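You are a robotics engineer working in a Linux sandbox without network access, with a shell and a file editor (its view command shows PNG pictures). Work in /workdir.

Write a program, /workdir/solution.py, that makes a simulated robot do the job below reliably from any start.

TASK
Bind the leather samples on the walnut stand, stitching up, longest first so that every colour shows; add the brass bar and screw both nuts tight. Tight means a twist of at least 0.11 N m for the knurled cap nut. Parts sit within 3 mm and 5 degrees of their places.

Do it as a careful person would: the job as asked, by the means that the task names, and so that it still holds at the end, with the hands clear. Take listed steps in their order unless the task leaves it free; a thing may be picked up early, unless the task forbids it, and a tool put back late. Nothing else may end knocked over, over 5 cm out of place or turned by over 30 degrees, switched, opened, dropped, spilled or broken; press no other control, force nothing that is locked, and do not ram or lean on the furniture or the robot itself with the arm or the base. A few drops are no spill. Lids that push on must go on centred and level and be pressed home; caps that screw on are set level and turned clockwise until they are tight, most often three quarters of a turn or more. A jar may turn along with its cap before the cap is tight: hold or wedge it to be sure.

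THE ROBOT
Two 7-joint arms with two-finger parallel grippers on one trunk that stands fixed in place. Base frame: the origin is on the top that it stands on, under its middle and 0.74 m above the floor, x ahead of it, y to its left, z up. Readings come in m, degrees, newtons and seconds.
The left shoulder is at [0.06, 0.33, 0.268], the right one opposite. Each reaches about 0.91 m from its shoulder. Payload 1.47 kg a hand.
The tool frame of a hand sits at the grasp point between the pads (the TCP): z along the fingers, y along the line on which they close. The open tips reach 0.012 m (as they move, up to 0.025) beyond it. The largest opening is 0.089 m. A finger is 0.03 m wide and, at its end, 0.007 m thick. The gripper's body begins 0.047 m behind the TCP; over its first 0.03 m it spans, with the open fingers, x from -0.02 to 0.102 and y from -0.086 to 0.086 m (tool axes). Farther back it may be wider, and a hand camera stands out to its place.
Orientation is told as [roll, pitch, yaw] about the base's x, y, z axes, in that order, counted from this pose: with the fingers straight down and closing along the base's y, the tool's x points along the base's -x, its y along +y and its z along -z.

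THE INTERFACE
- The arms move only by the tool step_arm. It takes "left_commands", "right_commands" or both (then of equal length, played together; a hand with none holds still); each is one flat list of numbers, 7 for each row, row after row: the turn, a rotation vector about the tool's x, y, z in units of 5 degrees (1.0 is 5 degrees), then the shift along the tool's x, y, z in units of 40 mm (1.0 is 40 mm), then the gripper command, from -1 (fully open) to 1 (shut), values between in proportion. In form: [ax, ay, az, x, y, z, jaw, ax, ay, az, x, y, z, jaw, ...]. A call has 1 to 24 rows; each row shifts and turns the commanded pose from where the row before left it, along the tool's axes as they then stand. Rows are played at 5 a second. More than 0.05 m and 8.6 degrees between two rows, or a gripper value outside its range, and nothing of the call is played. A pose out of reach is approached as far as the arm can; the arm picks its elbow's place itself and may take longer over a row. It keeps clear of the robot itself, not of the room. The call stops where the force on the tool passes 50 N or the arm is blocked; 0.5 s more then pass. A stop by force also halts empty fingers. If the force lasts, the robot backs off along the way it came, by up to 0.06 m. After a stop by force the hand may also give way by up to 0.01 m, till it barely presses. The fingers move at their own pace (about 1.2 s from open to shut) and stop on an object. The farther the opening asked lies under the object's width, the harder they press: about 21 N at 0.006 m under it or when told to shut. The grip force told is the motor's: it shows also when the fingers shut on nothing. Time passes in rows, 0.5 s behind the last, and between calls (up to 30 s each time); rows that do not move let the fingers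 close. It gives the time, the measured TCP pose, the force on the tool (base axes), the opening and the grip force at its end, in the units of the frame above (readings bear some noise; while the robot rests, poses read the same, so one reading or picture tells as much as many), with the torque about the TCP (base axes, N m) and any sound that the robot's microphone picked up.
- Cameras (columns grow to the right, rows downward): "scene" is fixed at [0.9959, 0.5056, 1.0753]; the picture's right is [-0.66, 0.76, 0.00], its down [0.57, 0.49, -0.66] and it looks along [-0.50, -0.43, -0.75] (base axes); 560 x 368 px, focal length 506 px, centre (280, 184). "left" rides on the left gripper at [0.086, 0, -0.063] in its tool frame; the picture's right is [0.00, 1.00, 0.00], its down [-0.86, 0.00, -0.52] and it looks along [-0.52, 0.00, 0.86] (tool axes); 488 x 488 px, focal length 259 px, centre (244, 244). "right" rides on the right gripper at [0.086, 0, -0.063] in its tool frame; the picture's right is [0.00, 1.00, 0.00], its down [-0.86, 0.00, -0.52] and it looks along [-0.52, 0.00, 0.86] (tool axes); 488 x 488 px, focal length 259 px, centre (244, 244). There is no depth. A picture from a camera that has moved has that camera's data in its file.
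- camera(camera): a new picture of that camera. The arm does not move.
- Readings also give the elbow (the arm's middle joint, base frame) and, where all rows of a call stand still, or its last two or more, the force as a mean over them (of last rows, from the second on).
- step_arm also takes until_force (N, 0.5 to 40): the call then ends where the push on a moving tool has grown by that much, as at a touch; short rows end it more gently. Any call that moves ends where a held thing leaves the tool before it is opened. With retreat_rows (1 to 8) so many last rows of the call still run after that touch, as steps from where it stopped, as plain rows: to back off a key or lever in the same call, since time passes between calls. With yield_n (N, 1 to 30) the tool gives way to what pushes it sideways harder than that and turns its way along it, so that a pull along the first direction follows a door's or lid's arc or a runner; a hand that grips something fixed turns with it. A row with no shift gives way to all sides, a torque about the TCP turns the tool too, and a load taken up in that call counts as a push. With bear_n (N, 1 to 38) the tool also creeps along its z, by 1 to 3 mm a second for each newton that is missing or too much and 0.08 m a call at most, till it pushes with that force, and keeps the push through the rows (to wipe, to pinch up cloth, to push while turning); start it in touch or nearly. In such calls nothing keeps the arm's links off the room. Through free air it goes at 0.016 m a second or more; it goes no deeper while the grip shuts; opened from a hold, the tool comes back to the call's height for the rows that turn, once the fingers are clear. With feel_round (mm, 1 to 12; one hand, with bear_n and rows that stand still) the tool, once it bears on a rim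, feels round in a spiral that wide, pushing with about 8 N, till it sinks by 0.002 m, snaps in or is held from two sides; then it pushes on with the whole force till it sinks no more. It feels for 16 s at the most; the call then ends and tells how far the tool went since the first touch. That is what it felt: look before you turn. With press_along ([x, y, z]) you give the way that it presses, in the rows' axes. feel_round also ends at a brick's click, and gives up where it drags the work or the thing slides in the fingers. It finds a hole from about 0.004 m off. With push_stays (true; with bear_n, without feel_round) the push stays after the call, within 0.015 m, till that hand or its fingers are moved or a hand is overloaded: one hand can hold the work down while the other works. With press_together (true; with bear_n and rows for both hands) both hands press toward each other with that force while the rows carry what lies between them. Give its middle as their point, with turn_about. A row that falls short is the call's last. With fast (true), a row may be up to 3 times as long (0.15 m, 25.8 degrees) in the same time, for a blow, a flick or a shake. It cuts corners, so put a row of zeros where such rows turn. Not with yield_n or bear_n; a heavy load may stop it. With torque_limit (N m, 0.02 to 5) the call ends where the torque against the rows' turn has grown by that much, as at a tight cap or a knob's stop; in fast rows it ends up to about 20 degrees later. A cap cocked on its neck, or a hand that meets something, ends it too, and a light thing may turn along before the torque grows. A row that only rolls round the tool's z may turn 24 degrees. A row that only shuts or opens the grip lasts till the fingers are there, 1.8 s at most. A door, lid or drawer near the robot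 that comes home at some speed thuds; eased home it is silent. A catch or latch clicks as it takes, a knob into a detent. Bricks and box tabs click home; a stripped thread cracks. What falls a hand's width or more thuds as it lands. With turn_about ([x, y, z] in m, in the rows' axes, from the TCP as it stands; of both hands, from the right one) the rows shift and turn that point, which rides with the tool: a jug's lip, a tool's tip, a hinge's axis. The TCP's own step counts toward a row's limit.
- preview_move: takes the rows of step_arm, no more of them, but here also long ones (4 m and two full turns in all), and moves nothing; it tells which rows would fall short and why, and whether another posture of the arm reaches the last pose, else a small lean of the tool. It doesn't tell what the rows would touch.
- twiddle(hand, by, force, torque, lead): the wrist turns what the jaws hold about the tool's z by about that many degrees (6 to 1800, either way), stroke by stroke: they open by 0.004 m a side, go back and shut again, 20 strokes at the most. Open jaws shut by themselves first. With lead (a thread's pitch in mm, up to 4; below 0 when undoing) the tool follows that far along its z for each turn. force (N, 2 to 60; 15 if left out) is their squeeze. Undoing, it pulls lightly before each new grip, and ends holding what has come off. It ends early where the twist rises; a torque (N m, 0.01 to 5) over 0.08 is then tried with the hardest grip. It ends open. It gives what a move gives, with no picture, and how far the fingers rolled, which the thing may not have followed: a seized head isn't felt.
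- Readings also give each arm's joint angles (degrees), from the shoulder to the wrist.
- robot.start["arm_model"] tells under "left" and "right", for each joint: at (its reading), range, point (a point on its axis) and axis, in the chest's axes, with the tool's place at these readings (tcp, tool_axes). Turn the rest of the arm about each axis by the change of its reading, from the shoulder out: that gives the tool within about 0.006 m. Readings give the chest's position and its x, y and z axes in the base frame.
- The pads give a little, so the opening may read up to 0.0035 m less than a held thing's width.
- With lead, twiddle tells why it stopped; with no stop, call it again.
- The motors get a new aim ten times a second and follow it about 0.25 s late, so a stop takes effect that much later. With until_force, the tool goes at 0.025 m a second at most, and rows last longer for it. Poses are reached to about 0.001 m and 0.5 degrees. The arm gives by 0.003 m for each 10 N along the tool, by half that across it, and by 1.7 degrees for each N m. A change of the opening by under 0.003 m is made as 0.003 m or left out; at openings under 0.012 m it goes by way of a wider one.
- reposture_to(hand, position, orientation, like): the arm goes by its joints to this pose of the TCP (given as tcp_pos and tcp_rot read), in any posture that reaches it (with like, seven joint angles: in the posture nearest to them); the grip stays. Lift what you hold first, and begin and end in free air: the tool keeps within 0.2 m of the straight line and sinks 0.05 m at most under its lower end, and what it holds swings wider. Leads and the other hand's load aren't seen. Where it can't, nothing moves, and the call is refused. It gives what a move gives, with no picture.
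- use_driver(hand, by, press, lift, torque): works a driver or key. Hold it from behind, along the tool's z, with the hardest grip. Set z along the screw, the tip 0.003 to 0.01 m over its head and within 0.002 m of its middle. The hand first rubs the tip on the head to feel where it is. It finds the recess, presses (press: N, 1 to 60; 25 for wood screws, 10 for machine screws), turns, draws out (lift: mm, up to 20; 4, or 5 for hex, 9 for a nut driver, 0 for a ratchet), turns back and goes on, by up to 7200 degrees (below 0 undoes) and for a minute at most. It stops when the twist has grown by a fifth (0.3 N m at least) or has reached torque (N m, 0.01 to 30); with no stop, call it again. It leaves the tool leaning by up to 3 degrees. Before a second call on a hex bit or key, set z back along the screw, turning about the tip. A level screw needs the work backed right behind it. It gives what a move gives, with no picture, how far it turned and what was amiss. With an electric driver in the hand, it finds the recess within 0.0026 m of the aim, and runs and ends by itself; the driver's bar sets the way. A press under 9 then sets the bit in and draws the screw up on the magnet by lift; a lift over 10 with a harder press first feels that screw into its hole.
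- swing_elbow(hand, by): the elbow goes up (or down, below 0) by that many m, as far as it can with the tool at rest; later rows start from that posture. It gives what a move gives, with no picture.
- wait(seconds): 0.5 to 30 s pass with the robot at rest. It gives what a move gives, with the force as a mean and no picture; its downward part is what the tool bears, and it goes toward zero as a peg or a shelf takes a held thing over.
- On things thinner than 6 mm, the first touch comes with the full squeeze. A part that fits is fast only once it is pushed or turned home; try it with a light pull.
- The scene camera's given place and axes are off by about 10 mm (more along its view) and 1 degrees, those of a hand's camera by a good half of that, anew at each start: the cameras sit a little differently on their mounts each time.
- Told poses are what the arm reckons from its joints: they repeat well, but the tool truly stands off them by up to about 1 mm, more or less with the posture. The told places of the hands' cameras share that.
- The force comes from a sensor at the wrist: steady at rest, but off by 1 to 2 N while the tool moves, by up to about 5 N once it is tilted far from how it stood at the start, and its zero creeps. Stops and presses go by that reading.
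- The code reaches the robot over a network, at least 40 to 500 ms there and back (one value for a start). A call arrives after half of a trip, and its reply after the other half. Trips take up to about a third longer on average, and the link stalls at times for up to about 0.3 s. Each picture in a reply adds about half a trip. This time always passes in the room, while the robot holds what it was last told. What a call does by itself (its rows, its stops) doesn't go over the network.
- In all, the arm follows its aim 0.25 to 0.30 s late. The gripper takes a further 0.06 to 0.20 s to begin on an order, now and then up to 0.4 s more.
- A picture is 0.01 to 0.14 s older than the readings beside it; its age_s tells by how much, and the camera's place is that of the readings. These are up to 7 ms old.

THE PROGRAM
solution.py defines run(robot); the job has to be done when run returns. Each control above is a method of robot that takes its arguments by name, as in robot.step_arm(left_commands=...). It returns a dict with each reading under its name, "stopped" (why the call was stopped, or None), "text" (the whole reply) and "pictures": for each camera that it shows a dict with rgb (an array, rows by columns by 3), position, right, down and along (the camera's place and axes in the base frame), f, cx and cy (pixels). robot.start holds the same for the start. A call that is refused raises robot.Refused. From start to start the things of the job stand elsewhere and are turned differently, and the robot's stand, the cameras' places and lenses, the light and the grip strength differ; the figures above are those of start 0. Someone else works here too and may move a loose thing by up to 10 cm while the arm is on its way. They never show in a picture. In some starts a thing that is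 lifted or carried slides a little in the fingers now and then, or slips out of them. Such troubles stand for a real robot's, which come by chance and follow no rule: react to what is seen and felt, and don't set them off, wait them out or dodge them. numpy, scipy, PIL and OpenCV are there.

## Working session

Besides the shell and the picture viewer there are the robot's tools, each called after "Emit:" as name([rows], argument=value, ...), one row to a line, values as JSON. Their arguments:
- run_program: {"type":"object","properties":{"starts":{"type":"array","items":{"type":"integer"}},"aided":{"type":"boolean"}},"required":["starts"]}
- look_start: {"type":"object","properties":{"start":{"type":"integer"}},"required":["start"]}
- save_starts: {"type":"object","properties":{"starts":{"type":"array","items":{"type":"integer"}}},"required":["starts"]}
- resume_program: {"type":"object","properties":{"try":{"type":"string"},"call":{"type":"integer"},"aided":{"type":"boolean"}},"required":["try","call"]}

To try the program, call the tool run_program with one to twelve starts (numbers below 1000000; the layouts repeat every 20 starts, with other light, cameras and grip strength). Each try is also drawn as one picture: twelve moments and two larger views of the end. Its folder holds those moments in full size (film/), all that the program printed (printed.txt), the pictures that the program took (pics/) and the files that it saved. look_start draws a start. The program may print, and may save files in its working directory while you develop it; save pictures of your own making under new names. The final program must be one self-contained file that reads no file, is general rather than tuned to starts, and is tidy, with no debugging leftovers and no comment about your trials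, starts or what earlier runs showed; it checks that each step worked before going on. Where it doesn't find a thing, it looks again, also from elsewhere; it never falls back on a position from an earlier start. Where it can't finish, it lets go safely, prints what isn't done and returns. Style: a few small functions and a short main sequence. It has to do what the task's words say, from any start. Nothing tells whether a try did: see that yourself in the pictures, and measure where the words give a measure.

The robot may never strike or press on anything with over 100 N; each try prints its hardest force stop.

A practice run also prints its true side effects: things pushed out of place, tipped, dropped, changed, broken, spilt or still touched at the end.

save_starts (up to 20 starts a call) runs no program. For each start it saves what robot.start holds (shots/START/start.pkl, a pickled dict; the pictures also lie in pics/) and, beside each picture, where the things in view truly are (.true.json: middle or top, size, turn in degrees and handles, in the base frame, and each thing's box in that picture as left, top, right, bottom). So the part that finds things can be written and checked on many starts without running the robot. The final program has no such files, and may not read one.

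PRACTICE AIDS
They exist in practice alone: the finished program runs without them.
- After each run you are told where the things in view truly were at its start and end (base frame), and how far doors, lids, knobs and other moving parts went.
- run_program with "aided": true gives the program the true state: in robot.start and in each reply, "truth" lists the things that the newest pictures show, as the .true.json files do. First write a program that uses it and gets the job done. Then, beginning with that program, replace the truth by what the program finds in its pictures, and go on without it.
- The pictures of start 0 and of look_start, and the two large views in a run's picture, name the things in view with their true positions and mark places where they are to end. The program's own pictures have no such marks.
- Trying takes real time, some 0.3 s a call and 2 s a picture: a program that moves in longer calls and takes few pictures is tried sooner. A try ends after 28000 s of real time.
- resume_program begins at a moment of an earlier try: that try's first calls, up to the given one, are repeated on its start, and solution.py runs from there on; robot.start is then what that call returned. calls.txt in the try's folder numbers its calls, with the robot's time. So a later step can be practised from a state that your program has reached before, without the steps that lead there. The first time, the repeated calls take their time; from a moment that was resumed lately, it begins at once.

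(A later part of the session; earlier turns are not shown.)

```bash
cd /workdir; md5sum solution.py /tmp/final_v11.py; ls runs/055_start163; ls runs/055_start163/pics | tail -4; grep -n -i "refus" -B3 -A4 runs/055_start164/calls.txt | head -30; grep -c . runs/055_start164/calls.txt; cat runs/055_start164/printed.txt | tail -5 | cut -c1-300; python - <<'E'
import cv2,numpy as np
ims=[]
for s in range(160,172):
    im=cv2.imread(f'/workdir/runs/055_start{s}/film.png'); 
    import glob
    last=sorted(glob.glob(f'/workdir/runs/055_start{s}/pics/*.png'))[-1]
    p=cv2.resize(cv2.imread(last),(400,400),interpolation=cv2.INTER_AREA); cv2.putText(p,str(s),(5,20),0,0.7,(255,255,255),2); ims.append(p)
cv2.imwrite('/workdir/m.png',np.vstack([np.hstack(ims[k:k+4]) for k in (0,4,8)]))
E
```

```text
e09675465db887f50a1ea8bc22190f1e  solution.py
e09675465db887f50a1ea8bc22190f1e  /tmp/final_v11.py
calls.txt
film
film.png
pics
printed.txt
solution.py
925_right.json
925_right.png
945_right.json
945_right.png
805
Trouble: reposture_to was refused: it found no way there; nothing moved.
The samples are bound and both nuts are tight.
```

View /workdir/m.png

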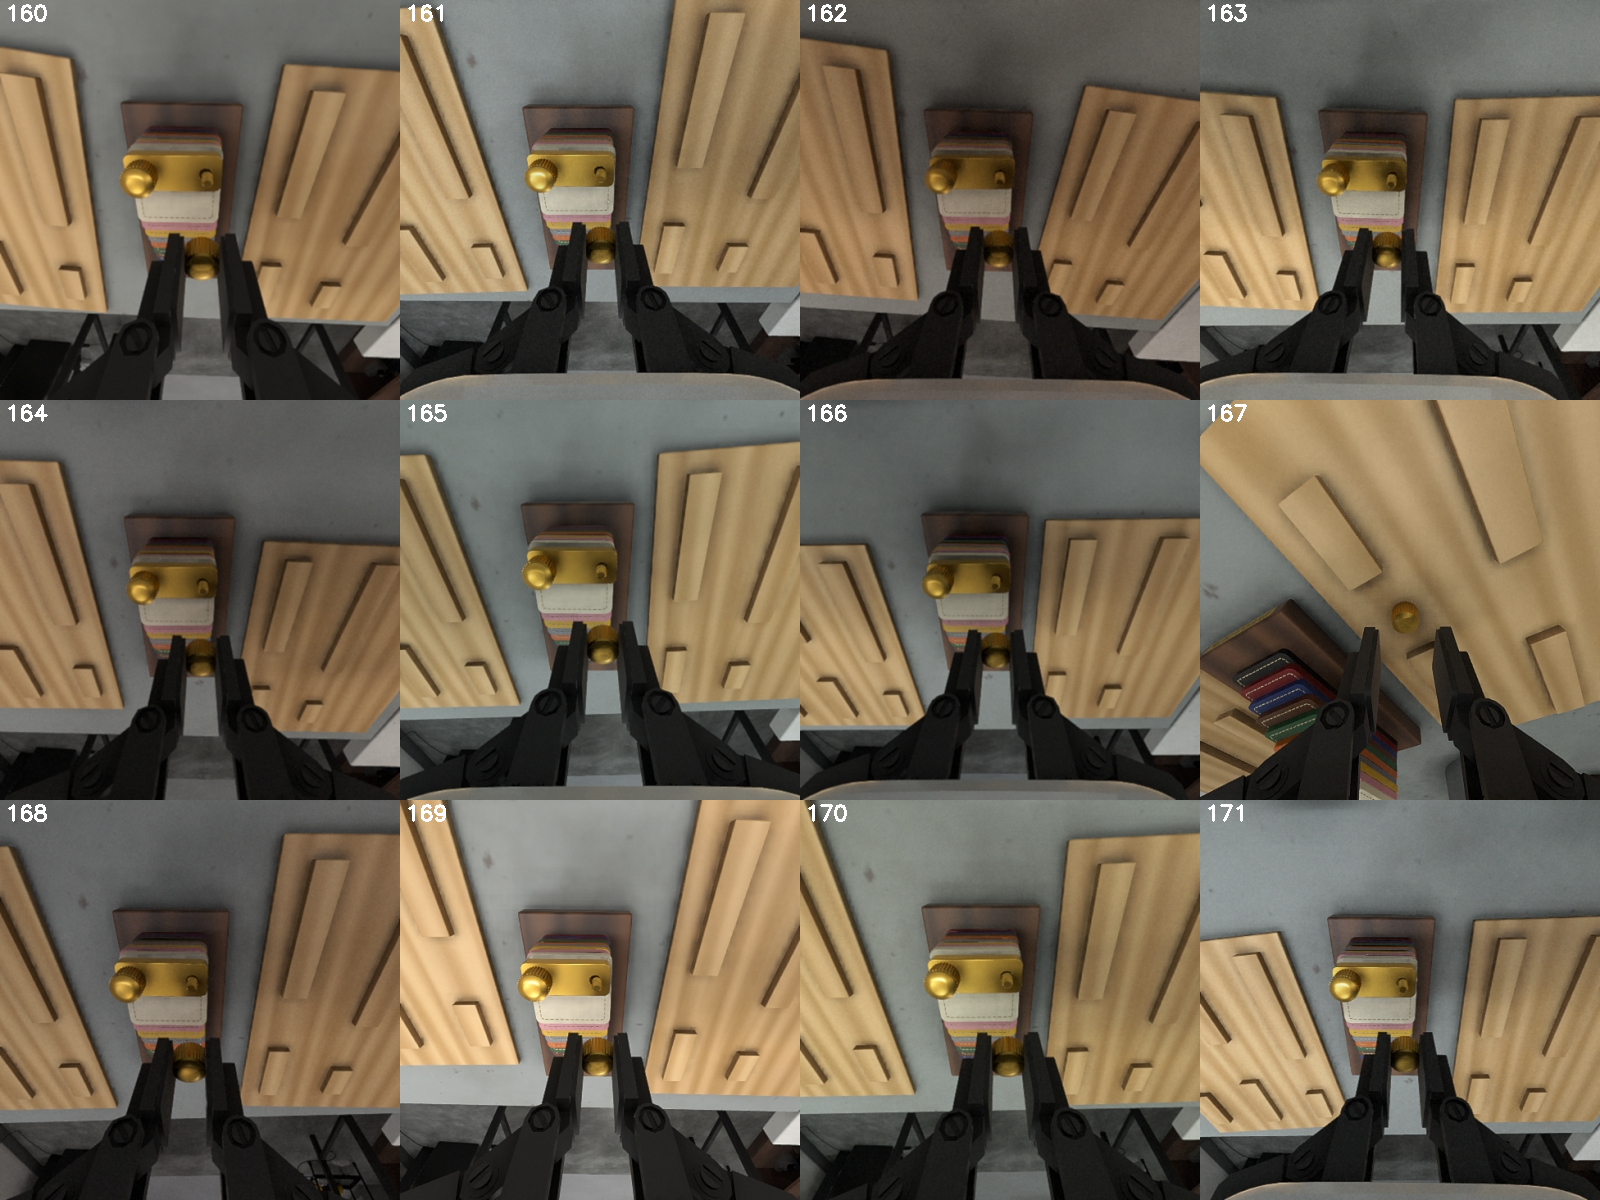

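View /workdir/runs/055_start163/film.png

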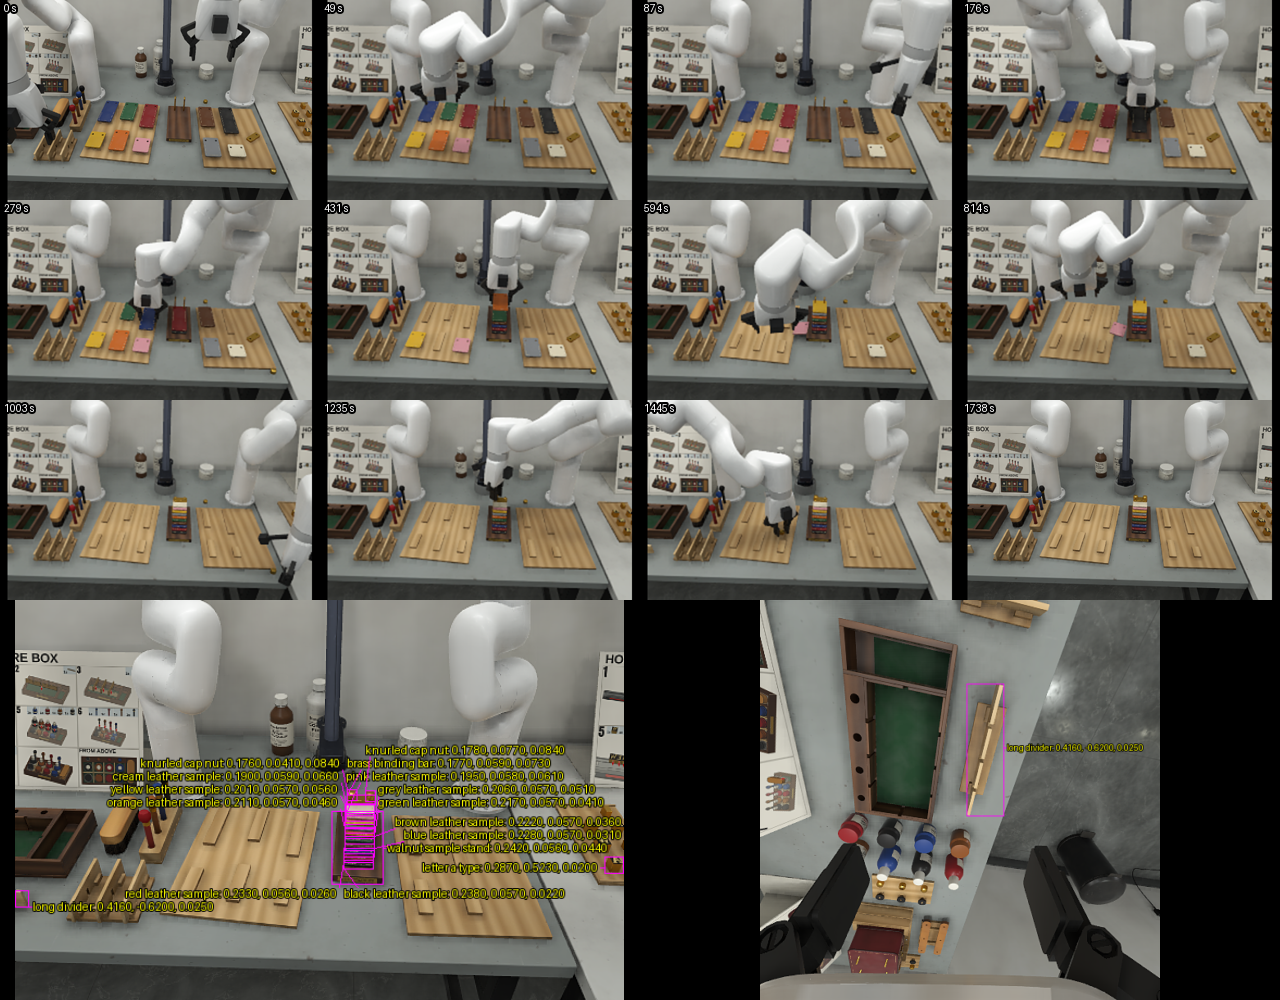

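```bash
cd /workdir; md5sum solution.py /tmp/final_v11.py; wc -l solution.py; ls; ls -d */ | head -50
```

```text
e09675465db887f50a1ea8bc22190f1e  solution.py
e09675465db887f50a1ea8bc22190f1e  /tmp/final_v11.py
1706 solution.py
dev
m.png
m2.png
mk.sh
pics
runs
shots
solution.py
src
src_v1
src_v10
src_v11
src_v2
src_v3
src_v4
src_v5
src_v6
src_v7
src_v8
src_v9
start0
tab.py
tr.sh
trf.sh
dev/
pics/
runs/
shots/
src/
src_v1/
src_v10/
src_v11/
src_v2/
src_v3/
src_v4/
src_v5/
src_v6/
src_v7/
src_v8/
src_v9/
start0/
```

Emit:
run_program(starts=[172,173,174,175,176,177,178,179], aided=false)

```text
start 172: the program ran to its end; ended at 1169 s after 750 calls; force stops 0; side effects: none; picture: runs/056_start172/film.png
truly, at the start (base frame, m): walnut sample stand middle [0.314, 0.044, 0.044], turned 90.0 degrees; black leather sample middle [0.228, 0.245, 0.019], turned 90.0 degrees; red leather sample middle [0.248, -0.075, 0.019], turned 85.0 degrees; blue leather sample middle [0.23, -0.238, 0.019], turned 85.0 degrees; brown leather sample middle [0.212, 0.163, 0.019], turned 90.0 degrees; green leather sample middle [0.225, -0.156, 0.019], turned 85.0 degrees; orange leather sample middle [0.389, -0.169, 0.019], turned 85.0 degrees; grey leather sample middle [0.375, 0.163, 0.019], turned 90.0 degrees; yellow leather sample middle [0.392, -0.251, 0.019], turned 85.0 degrees; pink leather sample middle [0.409, -0.088, 0.019], turned 85.0 degrees; cream leather sample middle [0.389, 0.245, 0.019], turned 90.0 degrees; brass binding bar middle [0.25, 0.385, 0.008], turned 92.0 degrees; knurled cap nut middle [0.165, 0.028, 0.007], turned -68.0 degrees; knurled cap nut middle [0.442, 0.051, 0.007], turned 50.0 degrees; short divider middle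 [0.391, -0.328, 0.025], turned -180.0 degrees; red dauber middle [0.281, -0.33, 0.058], turned 90.0 degrees
truly, at the end (base frame, m): walnut sample stand middle [0.313, 0.044, 0.044], turned 91.0 degrees; black leather sample middle [0.311, 0.044, 0.022], turned 91.0 degrees; red leather sample middle [0.305, 0.044, 0.026], turned 91.0 degrees; blue leather sample middle [0.299, 0.045, 0.031], turned 91.0 degrees; brown leather sample middle [0.293, 0.044, 0.036], turned 91.0 degrees; green leather sample middle [0.288, 0.044, 0.041], turned 91.0 degrees; orange leather sample middle [0.283, 0.044, 0.046], turned 91.0 degrees; grey leather sample middle [0.277, 0.043, 0.051], turned 91.0 degrees; yellow leather sample middle [0.272, 0.044, 0.056], turned 91.0 degrees; pink leather sample middle [0.267, 0.044, 0.061], turned 91.0 degrees; cream leather sample middle [0.261, 0.043, 0.066], turned 91.0 degrees; brass binding bar middle [0.248, 0.043, 0.073], turned -89.0 degrees; knurled cap nut middle [0.248, 0.061, 0.084], turned 61.0 degrees; knurled cap nut middle [0.249, 0.025, 0.084], turned -10.0 degrees; long divider middle [0.416, -0.62, 0.025], turned 90.0 degrees; long divider stand middle [0.416, -0.62, 0.009], turned 90.0 degrees
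The samples are bound and both nuts are tight.

start 173: the program ran to its end; ended at 1312 s after 827 calls; force stops 0; side effects: none; picture: runs/056_start173/film.png
truly, at the start (base frame, m): walnut sample stand middle [0.32, 0.062, 0.044], turned 86.0 degrees; black leather sample middle [0.228, 0.245, 0.019], turned 90.0 degrees; red leather sample middle [0.186, -0.054, 0.019], turned 88.0 degrees; blue leather sample middle [0.175, -0.218, 0.019], turned 88.0 degrees; brown leather sample middle [0.211, 0.163, 0.019], turned 90.0 degrees; green leather sample middle [0.166, -0.136, 0.019], turned 88.0 degrees; orange leather sample middle [0.331, -0.141, 0.019], turned 88.0 degrees; grey leather sample middle [0.375, 0.163, 0.019], turned 90.0 degrees; yellow leather sample middle [0.337, -0.224, 0.019], turned 88.0 degrees; pink leather sample middle [0.347, -0.06, 0.019], turned 88.0 degrees; cream leather sample middle [0.388, 0.245, 0.019], turned 90.0 degrees; brass binding bar middle [0.201, 0.327, 0.012], turned 90.0 degrees; knurled cap nut middle [0.334, 0.239, 0.015], turned 20.0 degrees; knurled cap nut middle [0.302, 0.374, 0.007], turned -174.0 degrees; short divider middle [0.391, -0.328, 0.025], turned -180.0 degrees; short divider middle [0.391, -0.37, 0.025], turned -180.0 degrees
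truly, at the end (base frame, m): walnut sample stand middle [0.319, 0.063, 0.044], turned 86.0 degrees; black leather sample middle [0.316, 0.063, 0.022], turned 86.0 degrees; red leather sample middle [0.312, 0.063, 0.026], turned 86.0 degrees; blue leather sample middle [0.306, 0.063, 0.031], turned 86.0 degrees; brown leather sample middle [0.299, 0.064, 0.036], turned 86.0 degrees; green leather sample middle [0.294, 0.064, 0.041], turned 86.0 degrees; orange leather sample middle [0.288, 0.064, 0.046], turned 86.0 degrees; grey leather sample middle [0.284, 0.066, 0.051], turned 86.0 degrees; yellow leather sample middle [0.277, 0.066, 0.056], turned 86.0 degrees; pink leather sample middle [0.272, 0.066, 0.061], turned 86.0 degrees; cream leather sample middle [0.267, 0.066, 0.066], turned 85.0 degrees; brass binding bar middle [0.255, 0.067, 0.073], turned -94.0 degrees; knurled cap nut middle [0.253, 0.049, 0.084], turned 17.0 degrees; knurled cap nut middle [0.256, 0.085, 0.084], turned -90.0 degrees; long divider middle [0.416, -0.62, 0.025], turned 90.0 degrees; long divider stand middle [0.416, -0.62, 0.009], turned 90.0 degrees
Trouble: something is in the way of the fingers at the second nut.
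The samples are bound and both nuts are tight.

start 174: the program ran to its end; ended at 1409 s after 833 calls; force stops 0; side effects: none; picture: runs/056_start174/film.png
truly, at the start (base frame, m): walnut sample stand middle [0.36, 0.049, 0.044], turned -91.0 degrees; black leather sample middle [0.228, 0.245, 0.019], turned 90.0 degrees; red leather sample middle [0.248, -0.074, 0.019], turned 88.0 degrees; blue leather sample middle [0.236, -0.238, 0.019], turned 88.0 degrees; brown leather sample middle [0.211, 0.163, 0.019], turned 90.0 degrees; green leather sample middle [0.228, -0.155, 0.019], turned 88.0 degrees; orange leather sample middle [0.392, -0.161, 0.019], turned 88.0 degrees; grey leather sample middle [0.375, 0.163, 0.019], turned 90.0 degrees; yellow leather sample middle [0.399, -0.244, 0.019], turned 88.0 degrees; pink leather sample middle [0.409, -0.08, 0.019], turned 88.0 degrees; cream leather sample middle [0.388, 0.245, 0.019], turned 90.0 degrees; brass binding bar middle [0.22, 0.38, 0.008], turned 33.0 degrees; knurled cap nut middle [0.47, 0.245, 0.007], turned -143.0 degrees; knurled cap nut middle [0.017, 0.256, 0.007], turned 98.0 degrees; short divider middle [0.391, -0.328, 0.025], turned -180.0 degrees; short divider middle [0.391, -0.37, 0.025], turned -180.0 degrees
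truly, at the end (base frame, m): walnut sample stand middle [0.359, 0.049, 0.044], turned -91.0 degrees; black leather sample middle [0.363, 0.049, 0.022], turned -91.0 degrees; red leather sample middle [0.368, 0.048, 0.026], turned -91.0 degrees; blue leather sample middle [0.374, 0.049, 0.031], turned -91.0 degrees; brown leather sample middle [0.38, 0.049, 0.036], turned -91.0 degrees; green leather sample middle [0.385, 0.048, 0.041], turned -91.0 degrees; orange leather sample middle [0.39, 0.047, 0.046], turned -90.0 degrees; grey leather sample middle [0.395, 0.047, 0.051], turned -90.0 degrees; yellow leather sample middle [0.401, 0.047, 0.056], turned -90.0 degrees; pink leather sample middle [0.406, 0.048, 0.061], turned -91.0 degrees; cream leather sample middle [0.411, 0.048, 0.066], turned -91.0 degrees; brass binding bar middle [0.424, 0.048, 0.073], turned 88.0 degrees; knurled cap nut middle [0.425, 0.065, 0.084], turned -145.0 degrees; knurled cap nut middle [0.424, 0.029, 0.084], turned 31.0 degrees; long divider middle [0.416, -0.62, 0.025], turned 90.0 degrees; long divider stand middle [0.416, -0.62, 0.009], turned 90.0 degrees
The samples are bound and both nuts are tight.

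start 175: the program ran to its end; ended at 1144 s after 728 calls; force stops 0; side effects: none; picture: runs/056_start175/film.png
truly, at the start (base frame, m): walnut sample stand middle [0.263, 0.053, 0.044], turned 92.0 degrees; black leather sample middle [0.23, 0.24, 0.019], turned 93.0 degrees; red leather sample middle [0.15, -0.062, 0.019], turned 93.0 degrees; blue leather sample middle [0.153, -0.226, 0.019], turned 93.0 degrees; brown leather sample middle [0.217, 0.157, 0.019], turned 93.0 degrees; green leather sample middle [0.138, -0.145, 0.019], turned 93.0 degrees; orange leather sample middle [0.302, -0.136, 0.019], turned 93.0 degrees; grey leather sample middle [0.381, 0.165, 0.019], turned 93.0 degrees; yellow leather sample middle [0.316, -0.218, 0.019], turned 93.0 degrees; pink leather sample middle [0.312, -0.054, 0.019], turned 93.0 degrees; cream leather sample middle [0.39, 0.248, 0.019], turned 93.0 degrees; brass binding bar middle [0.458, 0.215, 0.011], turned -115.0 degrees; knurled cap nut middle [0.382, 0.317, 0.015], turned -114.0 degrees; knurled cap nut middle [0.446, 0.332, 0.015], turned 10.0 degrees; short divider middle [0.391, -0.328, 0.025], turned -180.0 degrees; short divider middle [0.391, -0.37, 0.025], turned -180.0 degrees
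truly, at the end (base frame, m): walnut sample stand middle [0.263, 0.054, 0.044], turned 90.0 degrees; black leather sample middle [0.26, 0.054, 0.022], turned 90.0 degrees; red leather sample middle [0.253, 0.054, 0.026], turned 91.0 degrees; blue leather sample middle [0.249, 0.054, 0.031], turned 90.0 degrees; brown leather sample middle [0.243, 0.054, 0.036], turned 90.0 degrees; green leather sample middle [0.238, 0.053, 0.041], turned 90.0 degrees; orange leather sample middle [0.232, 0.053, 0.046], turned 90.0 degrees; grey leather sample middle [0.227, 0.053, 0.051], turned 90.0 degrees; yellow leather sample middle [0.221, 0.053, 0.056], turned 90.0 degrees; pink leather sample middle [0.216, 0.053, 0.061], turned 91.0 degrees; cream leather sample middle [0.21, 0.053, 0.066], turned 90.0 degrees; brass binding bar middle [0.198, 0.053, 0.073], turned 90.0 degrees; knurled cap nut middle [0.198, 0.071, 0.084], turned 124.0 degrees; knurled cap nut middle [0.198, 0.035, 0.084], turned -49.0 degrees; long divider middle [0.416, -0.62, 0.025], turned 90.0 degrees; letter n type middle [0.287, 0.577, 0.02], turned 90.0 degrees
The samples are bound and both nuts are tight.

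start 176: the program ran to its end; ended at 1867 s after 1172 calls; force stops 0; side effects: none; picture: runs/056_start176/film.png
truly, at the start (base frame, m): walnut sample stand middle [0.284, 0.05, 0.044], turned 87.0 degrees; black leather sample middle [0.252, 0.24, 0.019], turned 91.0 degrees; red leather sample middle [0.25, -0.078, 0.019], turned 90.0 degrees; blue leather sample middle [0.245, -0.242, 0.019], turned 90.0 degrees; brown leather sample middle [0.237, 0.158, 0.019], turned 91.0 degrees; green leather sample middle [0.234, -0.16, 0.019], turned 90.0 degrees; orange leather sample middle [0.398, -0.159, 0.019], turned 90.0 degrees; grey leather sample middle [0.401, 0.162, 0.019], turned 91.0 degrees; yellow leather sample middle [0.408, -0.241, 0.019], turned 90.0 degrees; pink leather sample middle [0.411, -0.077, 0.019], turned 90.0 degrees; cream leather sample middle [0.412, 0.244, 0.019], turned 91.0 degrees; brass binding bar middle [0.103, 0.097, 0.004], turned 170.0 degrees; knurled cap nut middle [0.101, 0.035, 0.007], turned -100.0 degrees; knurled cap nut middle [0.423, 0.013, 0.007], turned 174.0 degrees; short divider middle [0.391, -0.328, 0.025], turned -180.0 degrees; short divider middle [0.391, -0.37, 0.025], turned -180.0 degrees
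truly, at the end (base frame, m): walnut sample stand middle [0.283, 0.049, 0.044], turned 87.0 degrees; black leather sample middle [0.281, 0.049, 0.022], turned 87.0 degrees; red leather sample middle [0.274, 0.049, 0.026], turned 87.0 degrees; blue leather sample middle [0.269, 0.049, 0.031], turned 88.0 degrees; brown leather sample middle [0.263, 0.049, 0.036], turned 88.0 degrees; green leather sample middle [0.259, 0.05, 0.041], turned 88.0 degrees; orange leather sample middle [0.252, 0.05, 0.046], turned 88.0 degrees; grey leather sample middle [0.247, 0.05, 0.051], turned 87.0 degrees; yellow leather sample middle [0.241, 0.05, 0.056], turned 87.0 degrees; pink leather sample middle [0.236, 0.051, 0.061], turned 88.0 degrees; cream leather sample middle [0.232, 0.052, 0.066], turned 87.0 degrees; brass binding bar middle [0.219, 0.052, 0.073], turned -93.0 degrees; knurled cap nut middle [0.219, 0.07, 0.084], turned 15.0 degrees; knurled cap nut middle [0.217, 0.034, 0.084], turned -2.0 degrees; long divider middle [0.416, -0.62, 0.025], turned 90.0 degrees; long divider stand middle [0.416, -0.62, 0.009], turned 90.0 degrees
Trouble: sample 3 slipped out of the fingers.
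Trouble: sample 3 slipped out of the fingers.
Trouble: the bar is not to be seen.
The samples are bound and both nuts are tight.

start 177: the program ran to its end; ended at 1322 s after 748 calls; force stops 0; side effects: none; picture: runs/056_start177/film.png
truly, at the start (base frame, m): walnut sample stand middle [0.272, 0.057, 0.044], turned -93.0 degrees; black leather sample middle [0.231, 0.244, 0.019], turned 89.0 degrees; red leather sample middle [0.233, -0.066, 0.019], turned 87.0 degrees; blue leather sample middle [0.22, -0.229, 0.019], turned 87.0 degrees; brown leather sample middle [0.213, 0.162, 0.019], turned 89.0 degrees; green leather sample middle [0.213, -0.147, 0.019], turned 87.0 degrees; orange leather sample middle [0.377, -0.155, 0.019], turned 87.0 degrees; grey leather sample middle [0.377, 0.16, 0.019], turned 89.0 degrees; yellow leather sample middle [0.382, -0.237, 0.019], turned 87.0 degrees; pink leather sample middle [0.394, -0.073, 0.019], turned 87.0 degrees; cream leather sample middle [0.391, 0.242, 0.019], turned 89.0 degrees; brass binding bar middle [0.371, 0.375, 0.009], turned -151.0 degrees; knurled cap nut middle [0.215, 0.317, 0.015], turned -1.0 degrees; knurled cap nut middle [0.408, 0.009, 0.007], turned 6.0 degrees; short divider middle [0.391, -0.328, 0.025], turned -180.0 degrees; short divider middle [0.391, -0.37, 0.025], turned -180.0 degrees
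truly, at the end (base frame, m): walnut sample stand middle [0.272, 0.057, 0.044], turned -93.0 degrees; black leather sample middle [0.275, 0.057, 0.022], turned -93.0 degrees; red leather sample middle [0.281, 0.057, 0.026], turned -93.0 degrees; blue leather sample middle [0.286, 0.057, 0.031], turned -93.0 degrees; brown leather sample middle [0.292, 0.056, 0.036], turned -93.0 degrees; green leather sample middle [0.297, 0.056, 0.041], turned -92.0 degrees; orange leather sample middle [0.303, 0.056, 0.046], turned -92.0 degrees; grey leather sample middle [0.308, 0.055, 0.051], turned -93.0 degrees; yellow leather sample middle [0.314, 0.055, 0.056], turned -93.0 degrees; pink leather sample middle [0.319, 0.054, 0.061], turned -93.0 degrees; cream leather sample middle [0.325, 0.054, 0.066], turned -93.0 degrees; brass binding bar middle [0.337, 0.054, 0.073], turned 87.0 degrees; knurled cap nut middle [0.336, 0.036, 0.084], turned -131.0 degrees; knurled cap nut middle [0.338, 0.072, 0.084], turned -147.0 degrees; long divider middle [0.416, -0.62, 0.025], turned 90.0 degrees; letter a type middle [0.287, 0.523, 0.02], turned 90.0 degrees
The samples are bound and both nuts are tight.

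start 178: the program ran to its end; ended at 1581 s after 1055 calls; force stops 0; side effects: none; picture: runs/056_start178/film.png
truly, at the start (base frame, m): walnut sample stand middle [0.244, 0.05, 0.044], turned 94.0 degrees; black leather sample middle [0.231, 0.25, 0.019], turned 89.0 degrees; red leather sample middle [0.245, -0.063, 0.019], turned 90.0 degrees; blue leather sample middle [0.24, -0.227, 0.019], turned 90.0 degrees; brown leather sample middle [0.212, 0.168, 0.019], turned 89.0 degrees; green leather sample middle [0.229, -0.145, 0.019], turned 90.0 degrees; orange leather sample middle [0.393, -0.145, 0.019], turned 90.0 degrees; grey leather sample middle [0.376, 0.165, 0.019], turned 89.0 degrees; yellow leather sample middle [0.402, -0.227, 0.019], turned 90.0 degrees; pink leather sample middle [0.407, -0.063, 0.019], turned 90.0 degrees; cream leather sample middle [0.391, 0.246, 0.019], turned 89.0 degrees; brass binding bar middle [0.263, 0.352, 0.012], turned -160.0 degrees; knurled cap nut middle [0.164, 0.316, 0.015], turned -135.0 degrees; knurled cap nut middle [0.1, 0.239, 0.007], turned -146.0 degrees; short divider middle [0.391, -0.328, 0.025], turned -180.0 degrees; short divider middle [0.391, -0.37, 0.025], turned -180.0 degrees
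truly, at the end (base frame, m): walnut sample stand middle [0.243, 0.049, 0.044], turned 95.0 degrees; black leather sample middle [0.24, 0.048, 0.022], turned 94.0 degrees; red leather sample middle [0.235, 0.048, 0.026], turned 94.0 degrees; blue leather sample middle [0.229, 0.048, 0.031], turned 94.0 degrees; brown leather sample middle [0.223, 0.047, 0.036], turned 94.0 degrees; green leather sample middle [0.218, 0.047, 0.041], turned 94.0 degrees; orange leather sample middle [0.212, 0.046, 0.046], turned 94.0 degrees; grey leather sample middle [0.207, 0.045, 0.051], turned 94.0 degrees; yellow leather sample middle [0.201, 0.045, 0.056], turned 94.0 degrees; pink leather sample middle [0.196, 0.045, 0.061], turned 95.0 degrees; cream leather sample middle [0.191, 0.045, 0.066], turned 94.0 degrees; brass binding bar middle [0.178, 0.043, 0.073], turned -86.0 degrees; knurled cap nut middle [0.18, 0.026, 0.084], turned 48.0 degrees; knurled cap nut middle [0.177, 0.061, 0.084], turned -129.0 degrees; long divider middle [0.416, -0.62, 0.025], turned 90.0 degrees; letter n type middle [0.287, 0.577, 0.02], turned 90.0 degrees
Trouble: sample 5 slipped out of the fingers.
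Trouble: sample 9 slipped out of the fingers.
Trouble: the second nut is not where it was.
The samples are bound and both nuts are tight.

start 179: the program ran to its end; ended at 1743 s after 908 calls; force stops 0; side effects: none; picture: runs/056_start179/film.png
truly, at the start (base frame, m): walnut sample stand middle [0.305, 0.055, 0.044], turned 86.0 degrees; black leather sample middle [0.228, 0.245, 0.019], turned 90.0 degrees; red leather sample middle [0.219, -0.072, 0.019], turned 95.0 degrees; blue leather sample middle [0.229, -0.236, 0.019], turned 95.0 degrees; brown leather sample middle [0.211, 0.163, 0.019], turned 90.0 degrees; green leather sample middle [0.21, -0.155, 0.019], turned 95.0 degrees; orange leather sample middle [0.374, -0.14, 0.019], turned 95.0 degrees; grey leather sample middle [0.375, 0.163, 0.019], turned 90.0 degrees; yellow leather sample middle [0.39, -0.221, 0.019], turned 95.0 degrees; pink leather sample middle [0.38, -0.058, 0.019], turned 95.0 degrees; cream leather sample middle [0.388, 0.245, 0.019], turned 90.0 degrees; brass binding bar middle [0.456, 0.331, 0.011], turned -179.0 degrees; knurled cap nut middle [0.054, 0.087, 0.007], turned -67.0 degrees; knurled cap nut middle [0.461, 0.253, 0.011], turned -104.0 degrees; short divider middle [0.391, -0.328, 0.025], turned -180.0 degrees; short divider middle [0.391, -0.37, 0.025], turned -180.0 degrees
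truly, at the end (base frame, m): walnut sample stand middle [0.303, 0.057, 0.044], turned 85.0 degrees; black leather sample middle [0.301, 0.057, 0.022], turned 86.0 degrees; red leather sample middle [0.295, 0.057, 0.026], turned 86.0 degrees; blue leather sample middle [0.29, 0.058, 0.031], turned 86.0 degrees; brown leather sample middle [0.284, 0.058, 0.036], turned 85.0 degrees; green leather sample middle [0.279, 0.058, 0.041], turned 85.0 degrees; orange leather sample middle [0.273, 0.059, 0.046], turned 85.0 degrees; grey leather sample middle [0.268, 0.059, 0.051], turned 85.0 degrees; yellow leather sample middle [0.262, 0.06, 0.056], turned 85.0 degrees; pink leather sample middle [0.257, 0.06, 0.061], turned 85.0 degrees; cream leather sample middle [0.252, 0.061, 0.066], turned 85.0 degrees; brass binding bar middle [0.239, 0.062, 0.073], turned 85.0 degrees; knurled cap nut middle [0.24, 0.08, 0.084], turned -103.0 degrees; knurled cap nut middle [0.237, 0.044, 0.084], turned 38.0 degrees; long divider middle [0.416, -0.62, 0.025], turned 90.0 degrees; letter n type middle [0.287, 0.577, 0.02], turned 90.0 degrees
Trouble: sample 8 slipped out of the fingers.
Trouble: sample 8 slipped out of the fingers.
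The samples are bound and both nuts are tight.
```

```bash
cd /workdir/runs; ls 056_start172 056_start172/film; ls 056_start172/pics | head -20; ls 056_start172/pics | wc -l; cat 056_start176/printed.txt | head
```

```text
056_start172:
calls.txt
film
film.png
pics
printed.txt
solution.py

056_start172/film:
00_0s.png
01_35s.png
02_69s.png
03_148s.png
04_208s.png
05_290s.png
06_401s.png
07_553s.png
08_723s.png
09_893s.png
10_1047s.png
11_1169s.png
000_left.json
000_left.png
000_right.json
000_right.png
000_scene.json
000_scene.png
010_left.json
010_left.png
015_left.json
015_left.png
020_left.json
020_left.png
025_left.json
025_left.png
029_left.json
029_left.png
034_left.json
034_left.png
039_left.json
039_left.png
132
Trouble: sample 3 slipped out of the fingers.
Trouble: sample 3 slipped out of the fingers.
Trouble: the bar is not to be seen.
The samples are bound and both nuts are tight.
```

View /workdir/runs/056_start176/film.png

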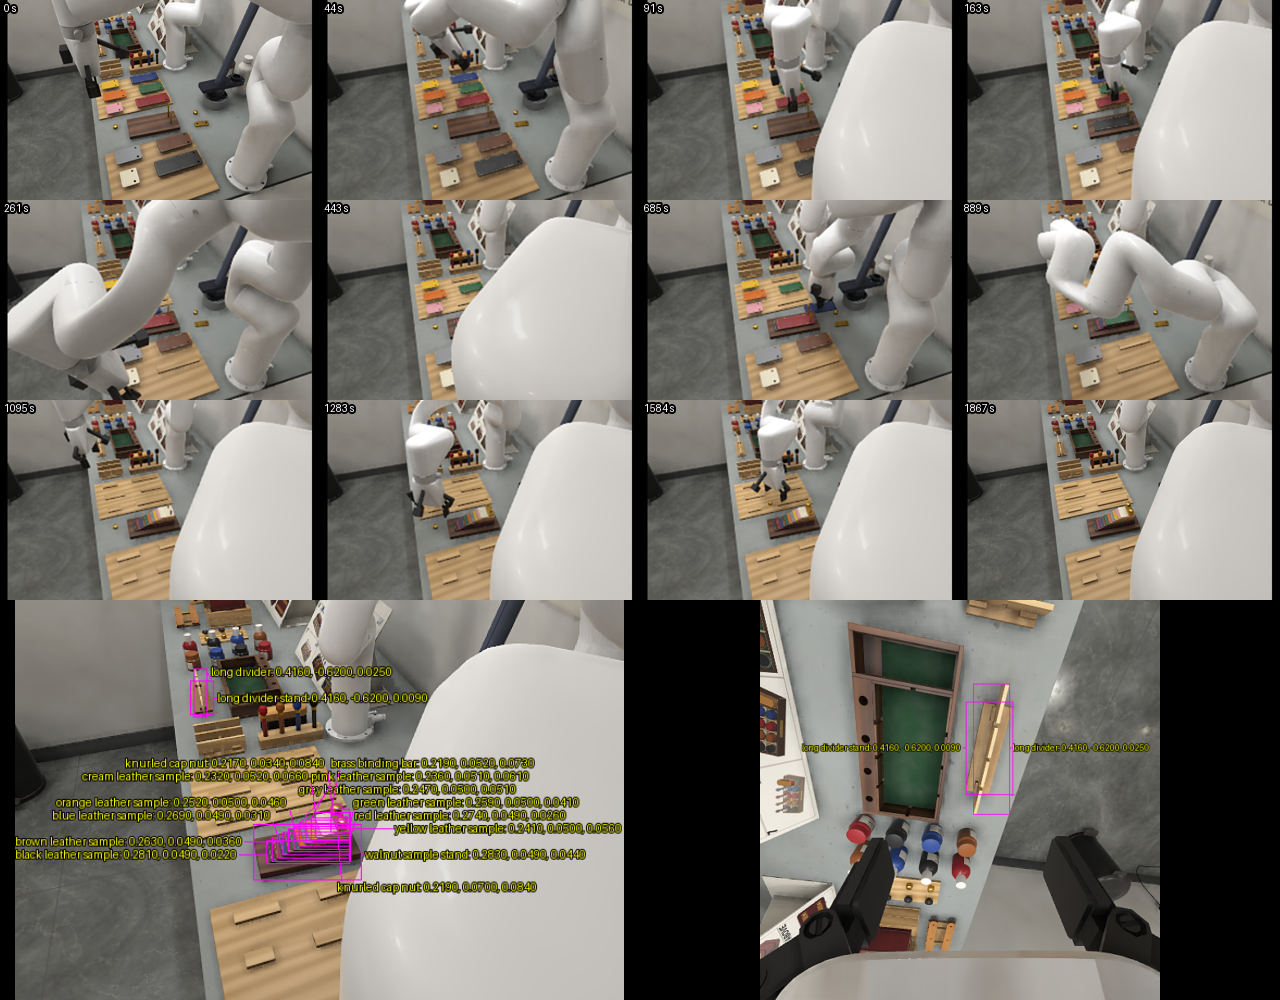

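```bash
cd /workdir; grep -n "^def \|^class \|^    def " solution.py | head -150; ls runs/056_start176/pics | grep png | tr '\n' ' '; cat runs/056_start176/pics/000_left.json
```

```text
30:class Trouble(Exception):
34:class NoWay(Trouble):
40:def pose(rotation=np.eye(3), position=(0, 0, 0)):
46:def shift(x=0.0, y=0.0, z=0.0):
50:def turn(x=0.0, y=0.0, z=0.0):
54:def inv(frame):
58:def carry(frame, points):
62:def unit(vectors):
66:def wrap(angle):
70:def turn_between(first, second):
75:def distance(first, second):
79:def heading(frame):
83:def tilt(frame):
87:def incline(frame):
92:def lean(frame):
97:def levelled(frame):
106:class Box:
107:    def __init__(self, frame, x, y, z):
111:    def moved(self, frame, grown=0.0):
116:    def corners(self):
119:    def hides(self, eye, points, margin):
129:def headroom(boxes, others, margin=0.0):
142:def lowest(boxes):
146:def finger_reach(opening):
152:def hand_shape(opening):
164:def hand_boxes(tool, opening):
172:def line(start, end, spacing=0.003):
178:def arc(centre, radius, first, last, count):
184:def rim(back, front, half, z, corner):
192:def slab_edges(top, thick, eye):
200:def hole_edges():
204:def sample_outline(length):
210:def bar_outline(eye):
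215:def board_outline(eye):
219:def stand_outline(eye):
233:def finger_outline(eye):
246:class View:
249:    def __init__(self, picture, arm):
259:    def camera(self):
262:    def behind(self, boxes):
268:    def project(self, points):
272:    def rays(self, pixels):
275:    def on_level(self, pixels, z):
279:    def shows(self, points, blockers=()):
288:    def colours(self, pixels):
291:    def edges_of(self, outline, frame, blockers=()):
299:    def slopes(self, pixels, normals, reach):
308:def edge_equations(view, outline, frame, reach, blockers):
323:def fit(views, outline, guess, freedom, blockers=(), reaches=(5, 4, 3, 2, 1.5, 1.5)):
341:def search(views, outline, guess, spans, step, blockers=()):
355:def best(results):
359:def refit(views, outline, frame, freedom, blockers=()):
373:def from_foot(tool):
378:def stood_off(tool):
385:def leeway(tool):
391:def swung_up(shoulder, elbow, wrist):
398:def thinned(path, count):
407:class Arm:
408:    def __init__(self, robot, side):
419:    def poised(self, bearing, roll):
423:    def read(self, reply):
430:    def call(self, control, **arguments):
436:    def use(self, skill, **arguments):
442:    def play(self, control, rows, **options):
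445:    def polar(self, point):
449:    def bearing(self, tool):
452:    def winding(self, tool, middle=180):
456:    def chain(self, joints):
465:    def postures(self, path):
477:    def strains(self, path, slack):
486:    def comfortable(self, path, slack):
491:    def sweep(self, start, goal):
504:    def rows(self, goals, step, angle_step=8.4):
515:    def can_follow(self, path):
519:    def move(self, *goals, step=0.045, **options):
531:    def glide(self, path, step=0.045):
542:    def raise_elbow(self, goal):
549:    def back_off(self):
555:    def settle(self, goal):
560:    def lower(self, goal, force=3, step=0.002):
564:    def feel_round(self, millimetres):
569:    def reposture(self, tool):
575:    def open_to(self, opening):
578:    def grip(self, opening):
582:    def clasp(self, span):
588:    def has_hold(self):
591:    def check_load(self):
597:    def release(self):
601:    def rest(self):
607:    def look(self):
615:def patches(view):
631:def rectangles(views, length, width):
645:def fit_plate(views, outline, guess):
654:def distinct(guesses, count=24):
663:def find_stand(views):
669:def track(views, outline, frame, span, blockers=()):
680:def contrast(views, frame, x):
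687:def has_length(views, frame, length):
693:def holes_missing(views, frame):
705:def fit_sample(views, length, sunk):
720:def swings(view, frame, length, inset):
735:def stitching(view, frame, length):
745:def fit_mount(arm, views, freedom, span=0.0):
754:def level_mount(arm, views, stand, blockers):
772:def brass_blobs(view):
782:def box_round(view, blob, z):
789:def boxes_near(view, point, within):
796:def brass_spots(views, ground, known):
815:def nut_silhouettes(view, middle, turns):
835:def bore_evidence(view, frame, offset):
845:def fit_nut(views, point, turns=NUT_TURNS):
862:def fit_bar(views, point):
877:class Part:
882:    def box(self, grown=0.0):
885:    def gape(self, width):
889:    def holds(self):
896:    def pushes(self, middle, bearing):
903:    def presses(self, middle):
906:    def seat(self, stand, hand):
911:class Plate(Part):
914:    def presses(self, middle):
920:    def in_fingers(self, view, frame):
928:    def is_on(self, stand, view, blockers):
935:class Sample(Plate):
940:    def __init__(self, number):
953:    def suits(self, hold):
957:    def confirm(self, views):
963:    def follow(self, view):
971:class Bar(Plate):
979:    def suits(self, hold):
982:    def sightings(self, views, point):
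985:    def follow(self, view):
990:class Nut(Part):
997:    def __init__(self, side):
1000:    def suits(self, hold):
1004:    def sightings(self, views, point):
1008:    def follow(self, view):
1037:class Board:
1040:    def __init__(self, views, samples):
1048:    def follow(self, views):
1054:    def pedestals(self):
1058:class Bench:
1061:    def __init__(self, robot):
1069:    def stack(self):
1072:    def outline(self, eye):
1079:    def ground(self):
1085:    def posts(self):
1088:    def things(self, but=None):
1093:    def route(self, arm, start, goal, opening):
1103:    def travel(self, goal, opening=None):
000_left.png 000_right.png 000_scene.png 010_left.png 015_left.png 020_left.png 025_left.png 029_left.png 034_left.png 039_left.png 044_left.png 050_left.png 055_left.png 065_left.png 080_right.png 084_right.png 089_right.png 095_right.png 1060_right.png 1066_right.png 106_right.png 1072_right.png 1089_right.png 1095_right.png 1101_right.png 1118_right.png 119_right.png 125_right.png 135_right.png 148_right.png 162_left.png 184_left.png 188_left.png 192_left.png 197_left.png 201_left.png 205_left.png 210_left.png 214_left.png 221_left.png 227_left.png 250_left.png 254_left.png 258_left.png 263_left.png 267_left.png 271_left.png 275_left.png 279_left.png 300_left.png 304_left.png 308_left.png 313_left.png 317_left.png 321_left.png 325_left.png 329_left.png 337_left.png 358_left.png 362_left.png 366_left.png 371_left.png 375_left.png 379_left.png 383_left.png 387_left.png 394_left.png 400_left.png 418_left.png 422_left.png 426_left.png 430_left.png 435_left.png 439_left.png 443_left.png 447_left.png 467_left.png 471_left.png 475_left.png 480_left.png 484_left.png 488_left.png 492_left.png 496_left.png 503_left.png 520_left.png 529_left.png 543_left.png 550_left.png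 559_left.png 572_left.png 578_left.png 587_left.png 599_left.png 605_left.png 615_left.png 627_left.png 633_left.png 642_left.png 655_left.png 661_left.png 670_left.png 682_left.png 688_left.png 698_left.png 710_left.png 716_left.png 725_left.png 737_left.png 743_left.png 752_left.png 758_left.png 764_left.png 770_left.png 785_right.png 790_right.png 807_left.png 811_left.png 815_left.png 819_left.png 824_left.png 828_left.png 832_left.png 836_left.png 848_right.png 855_right.png 861_right.png 877_right.png 882_right.png 887_right.png 896_right.png 907_right.png 913_right.png 919_right.png 925_right.png 943_right.png {"position": [0.3701, 0.0783, 0.337], "right": [0.0004, 1.0, -0.001], "down": [0.8556, 0.0002, 0.5176], "along": [0.5176, -0.0011, -0.8556], "f": 258.7, "cx": 244.0, "cy": 244.0, "age_s": 0.042}
```

```bash
cd /workdir; grep -n -i "stitch" solution.py
```

```text
21:SEAM_INSET, STITCH_PITCH, STITCHED = 0.004, 0.00365, 2.6
721:    """How the colour swings at the pitch of the stitches, on lines about this far inside the free end and the sides."""
730:        wave = weights * np.exp(2j * np.pi * (seam[:, :3] * seam[:, 3:]).sum(1) / STITCH_PITCH)
735:def stitching(view, frame, length):
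967:        self.frame = top if stitching(view, top, self.length) > STITCHED else top @ TURNED_OVER
```

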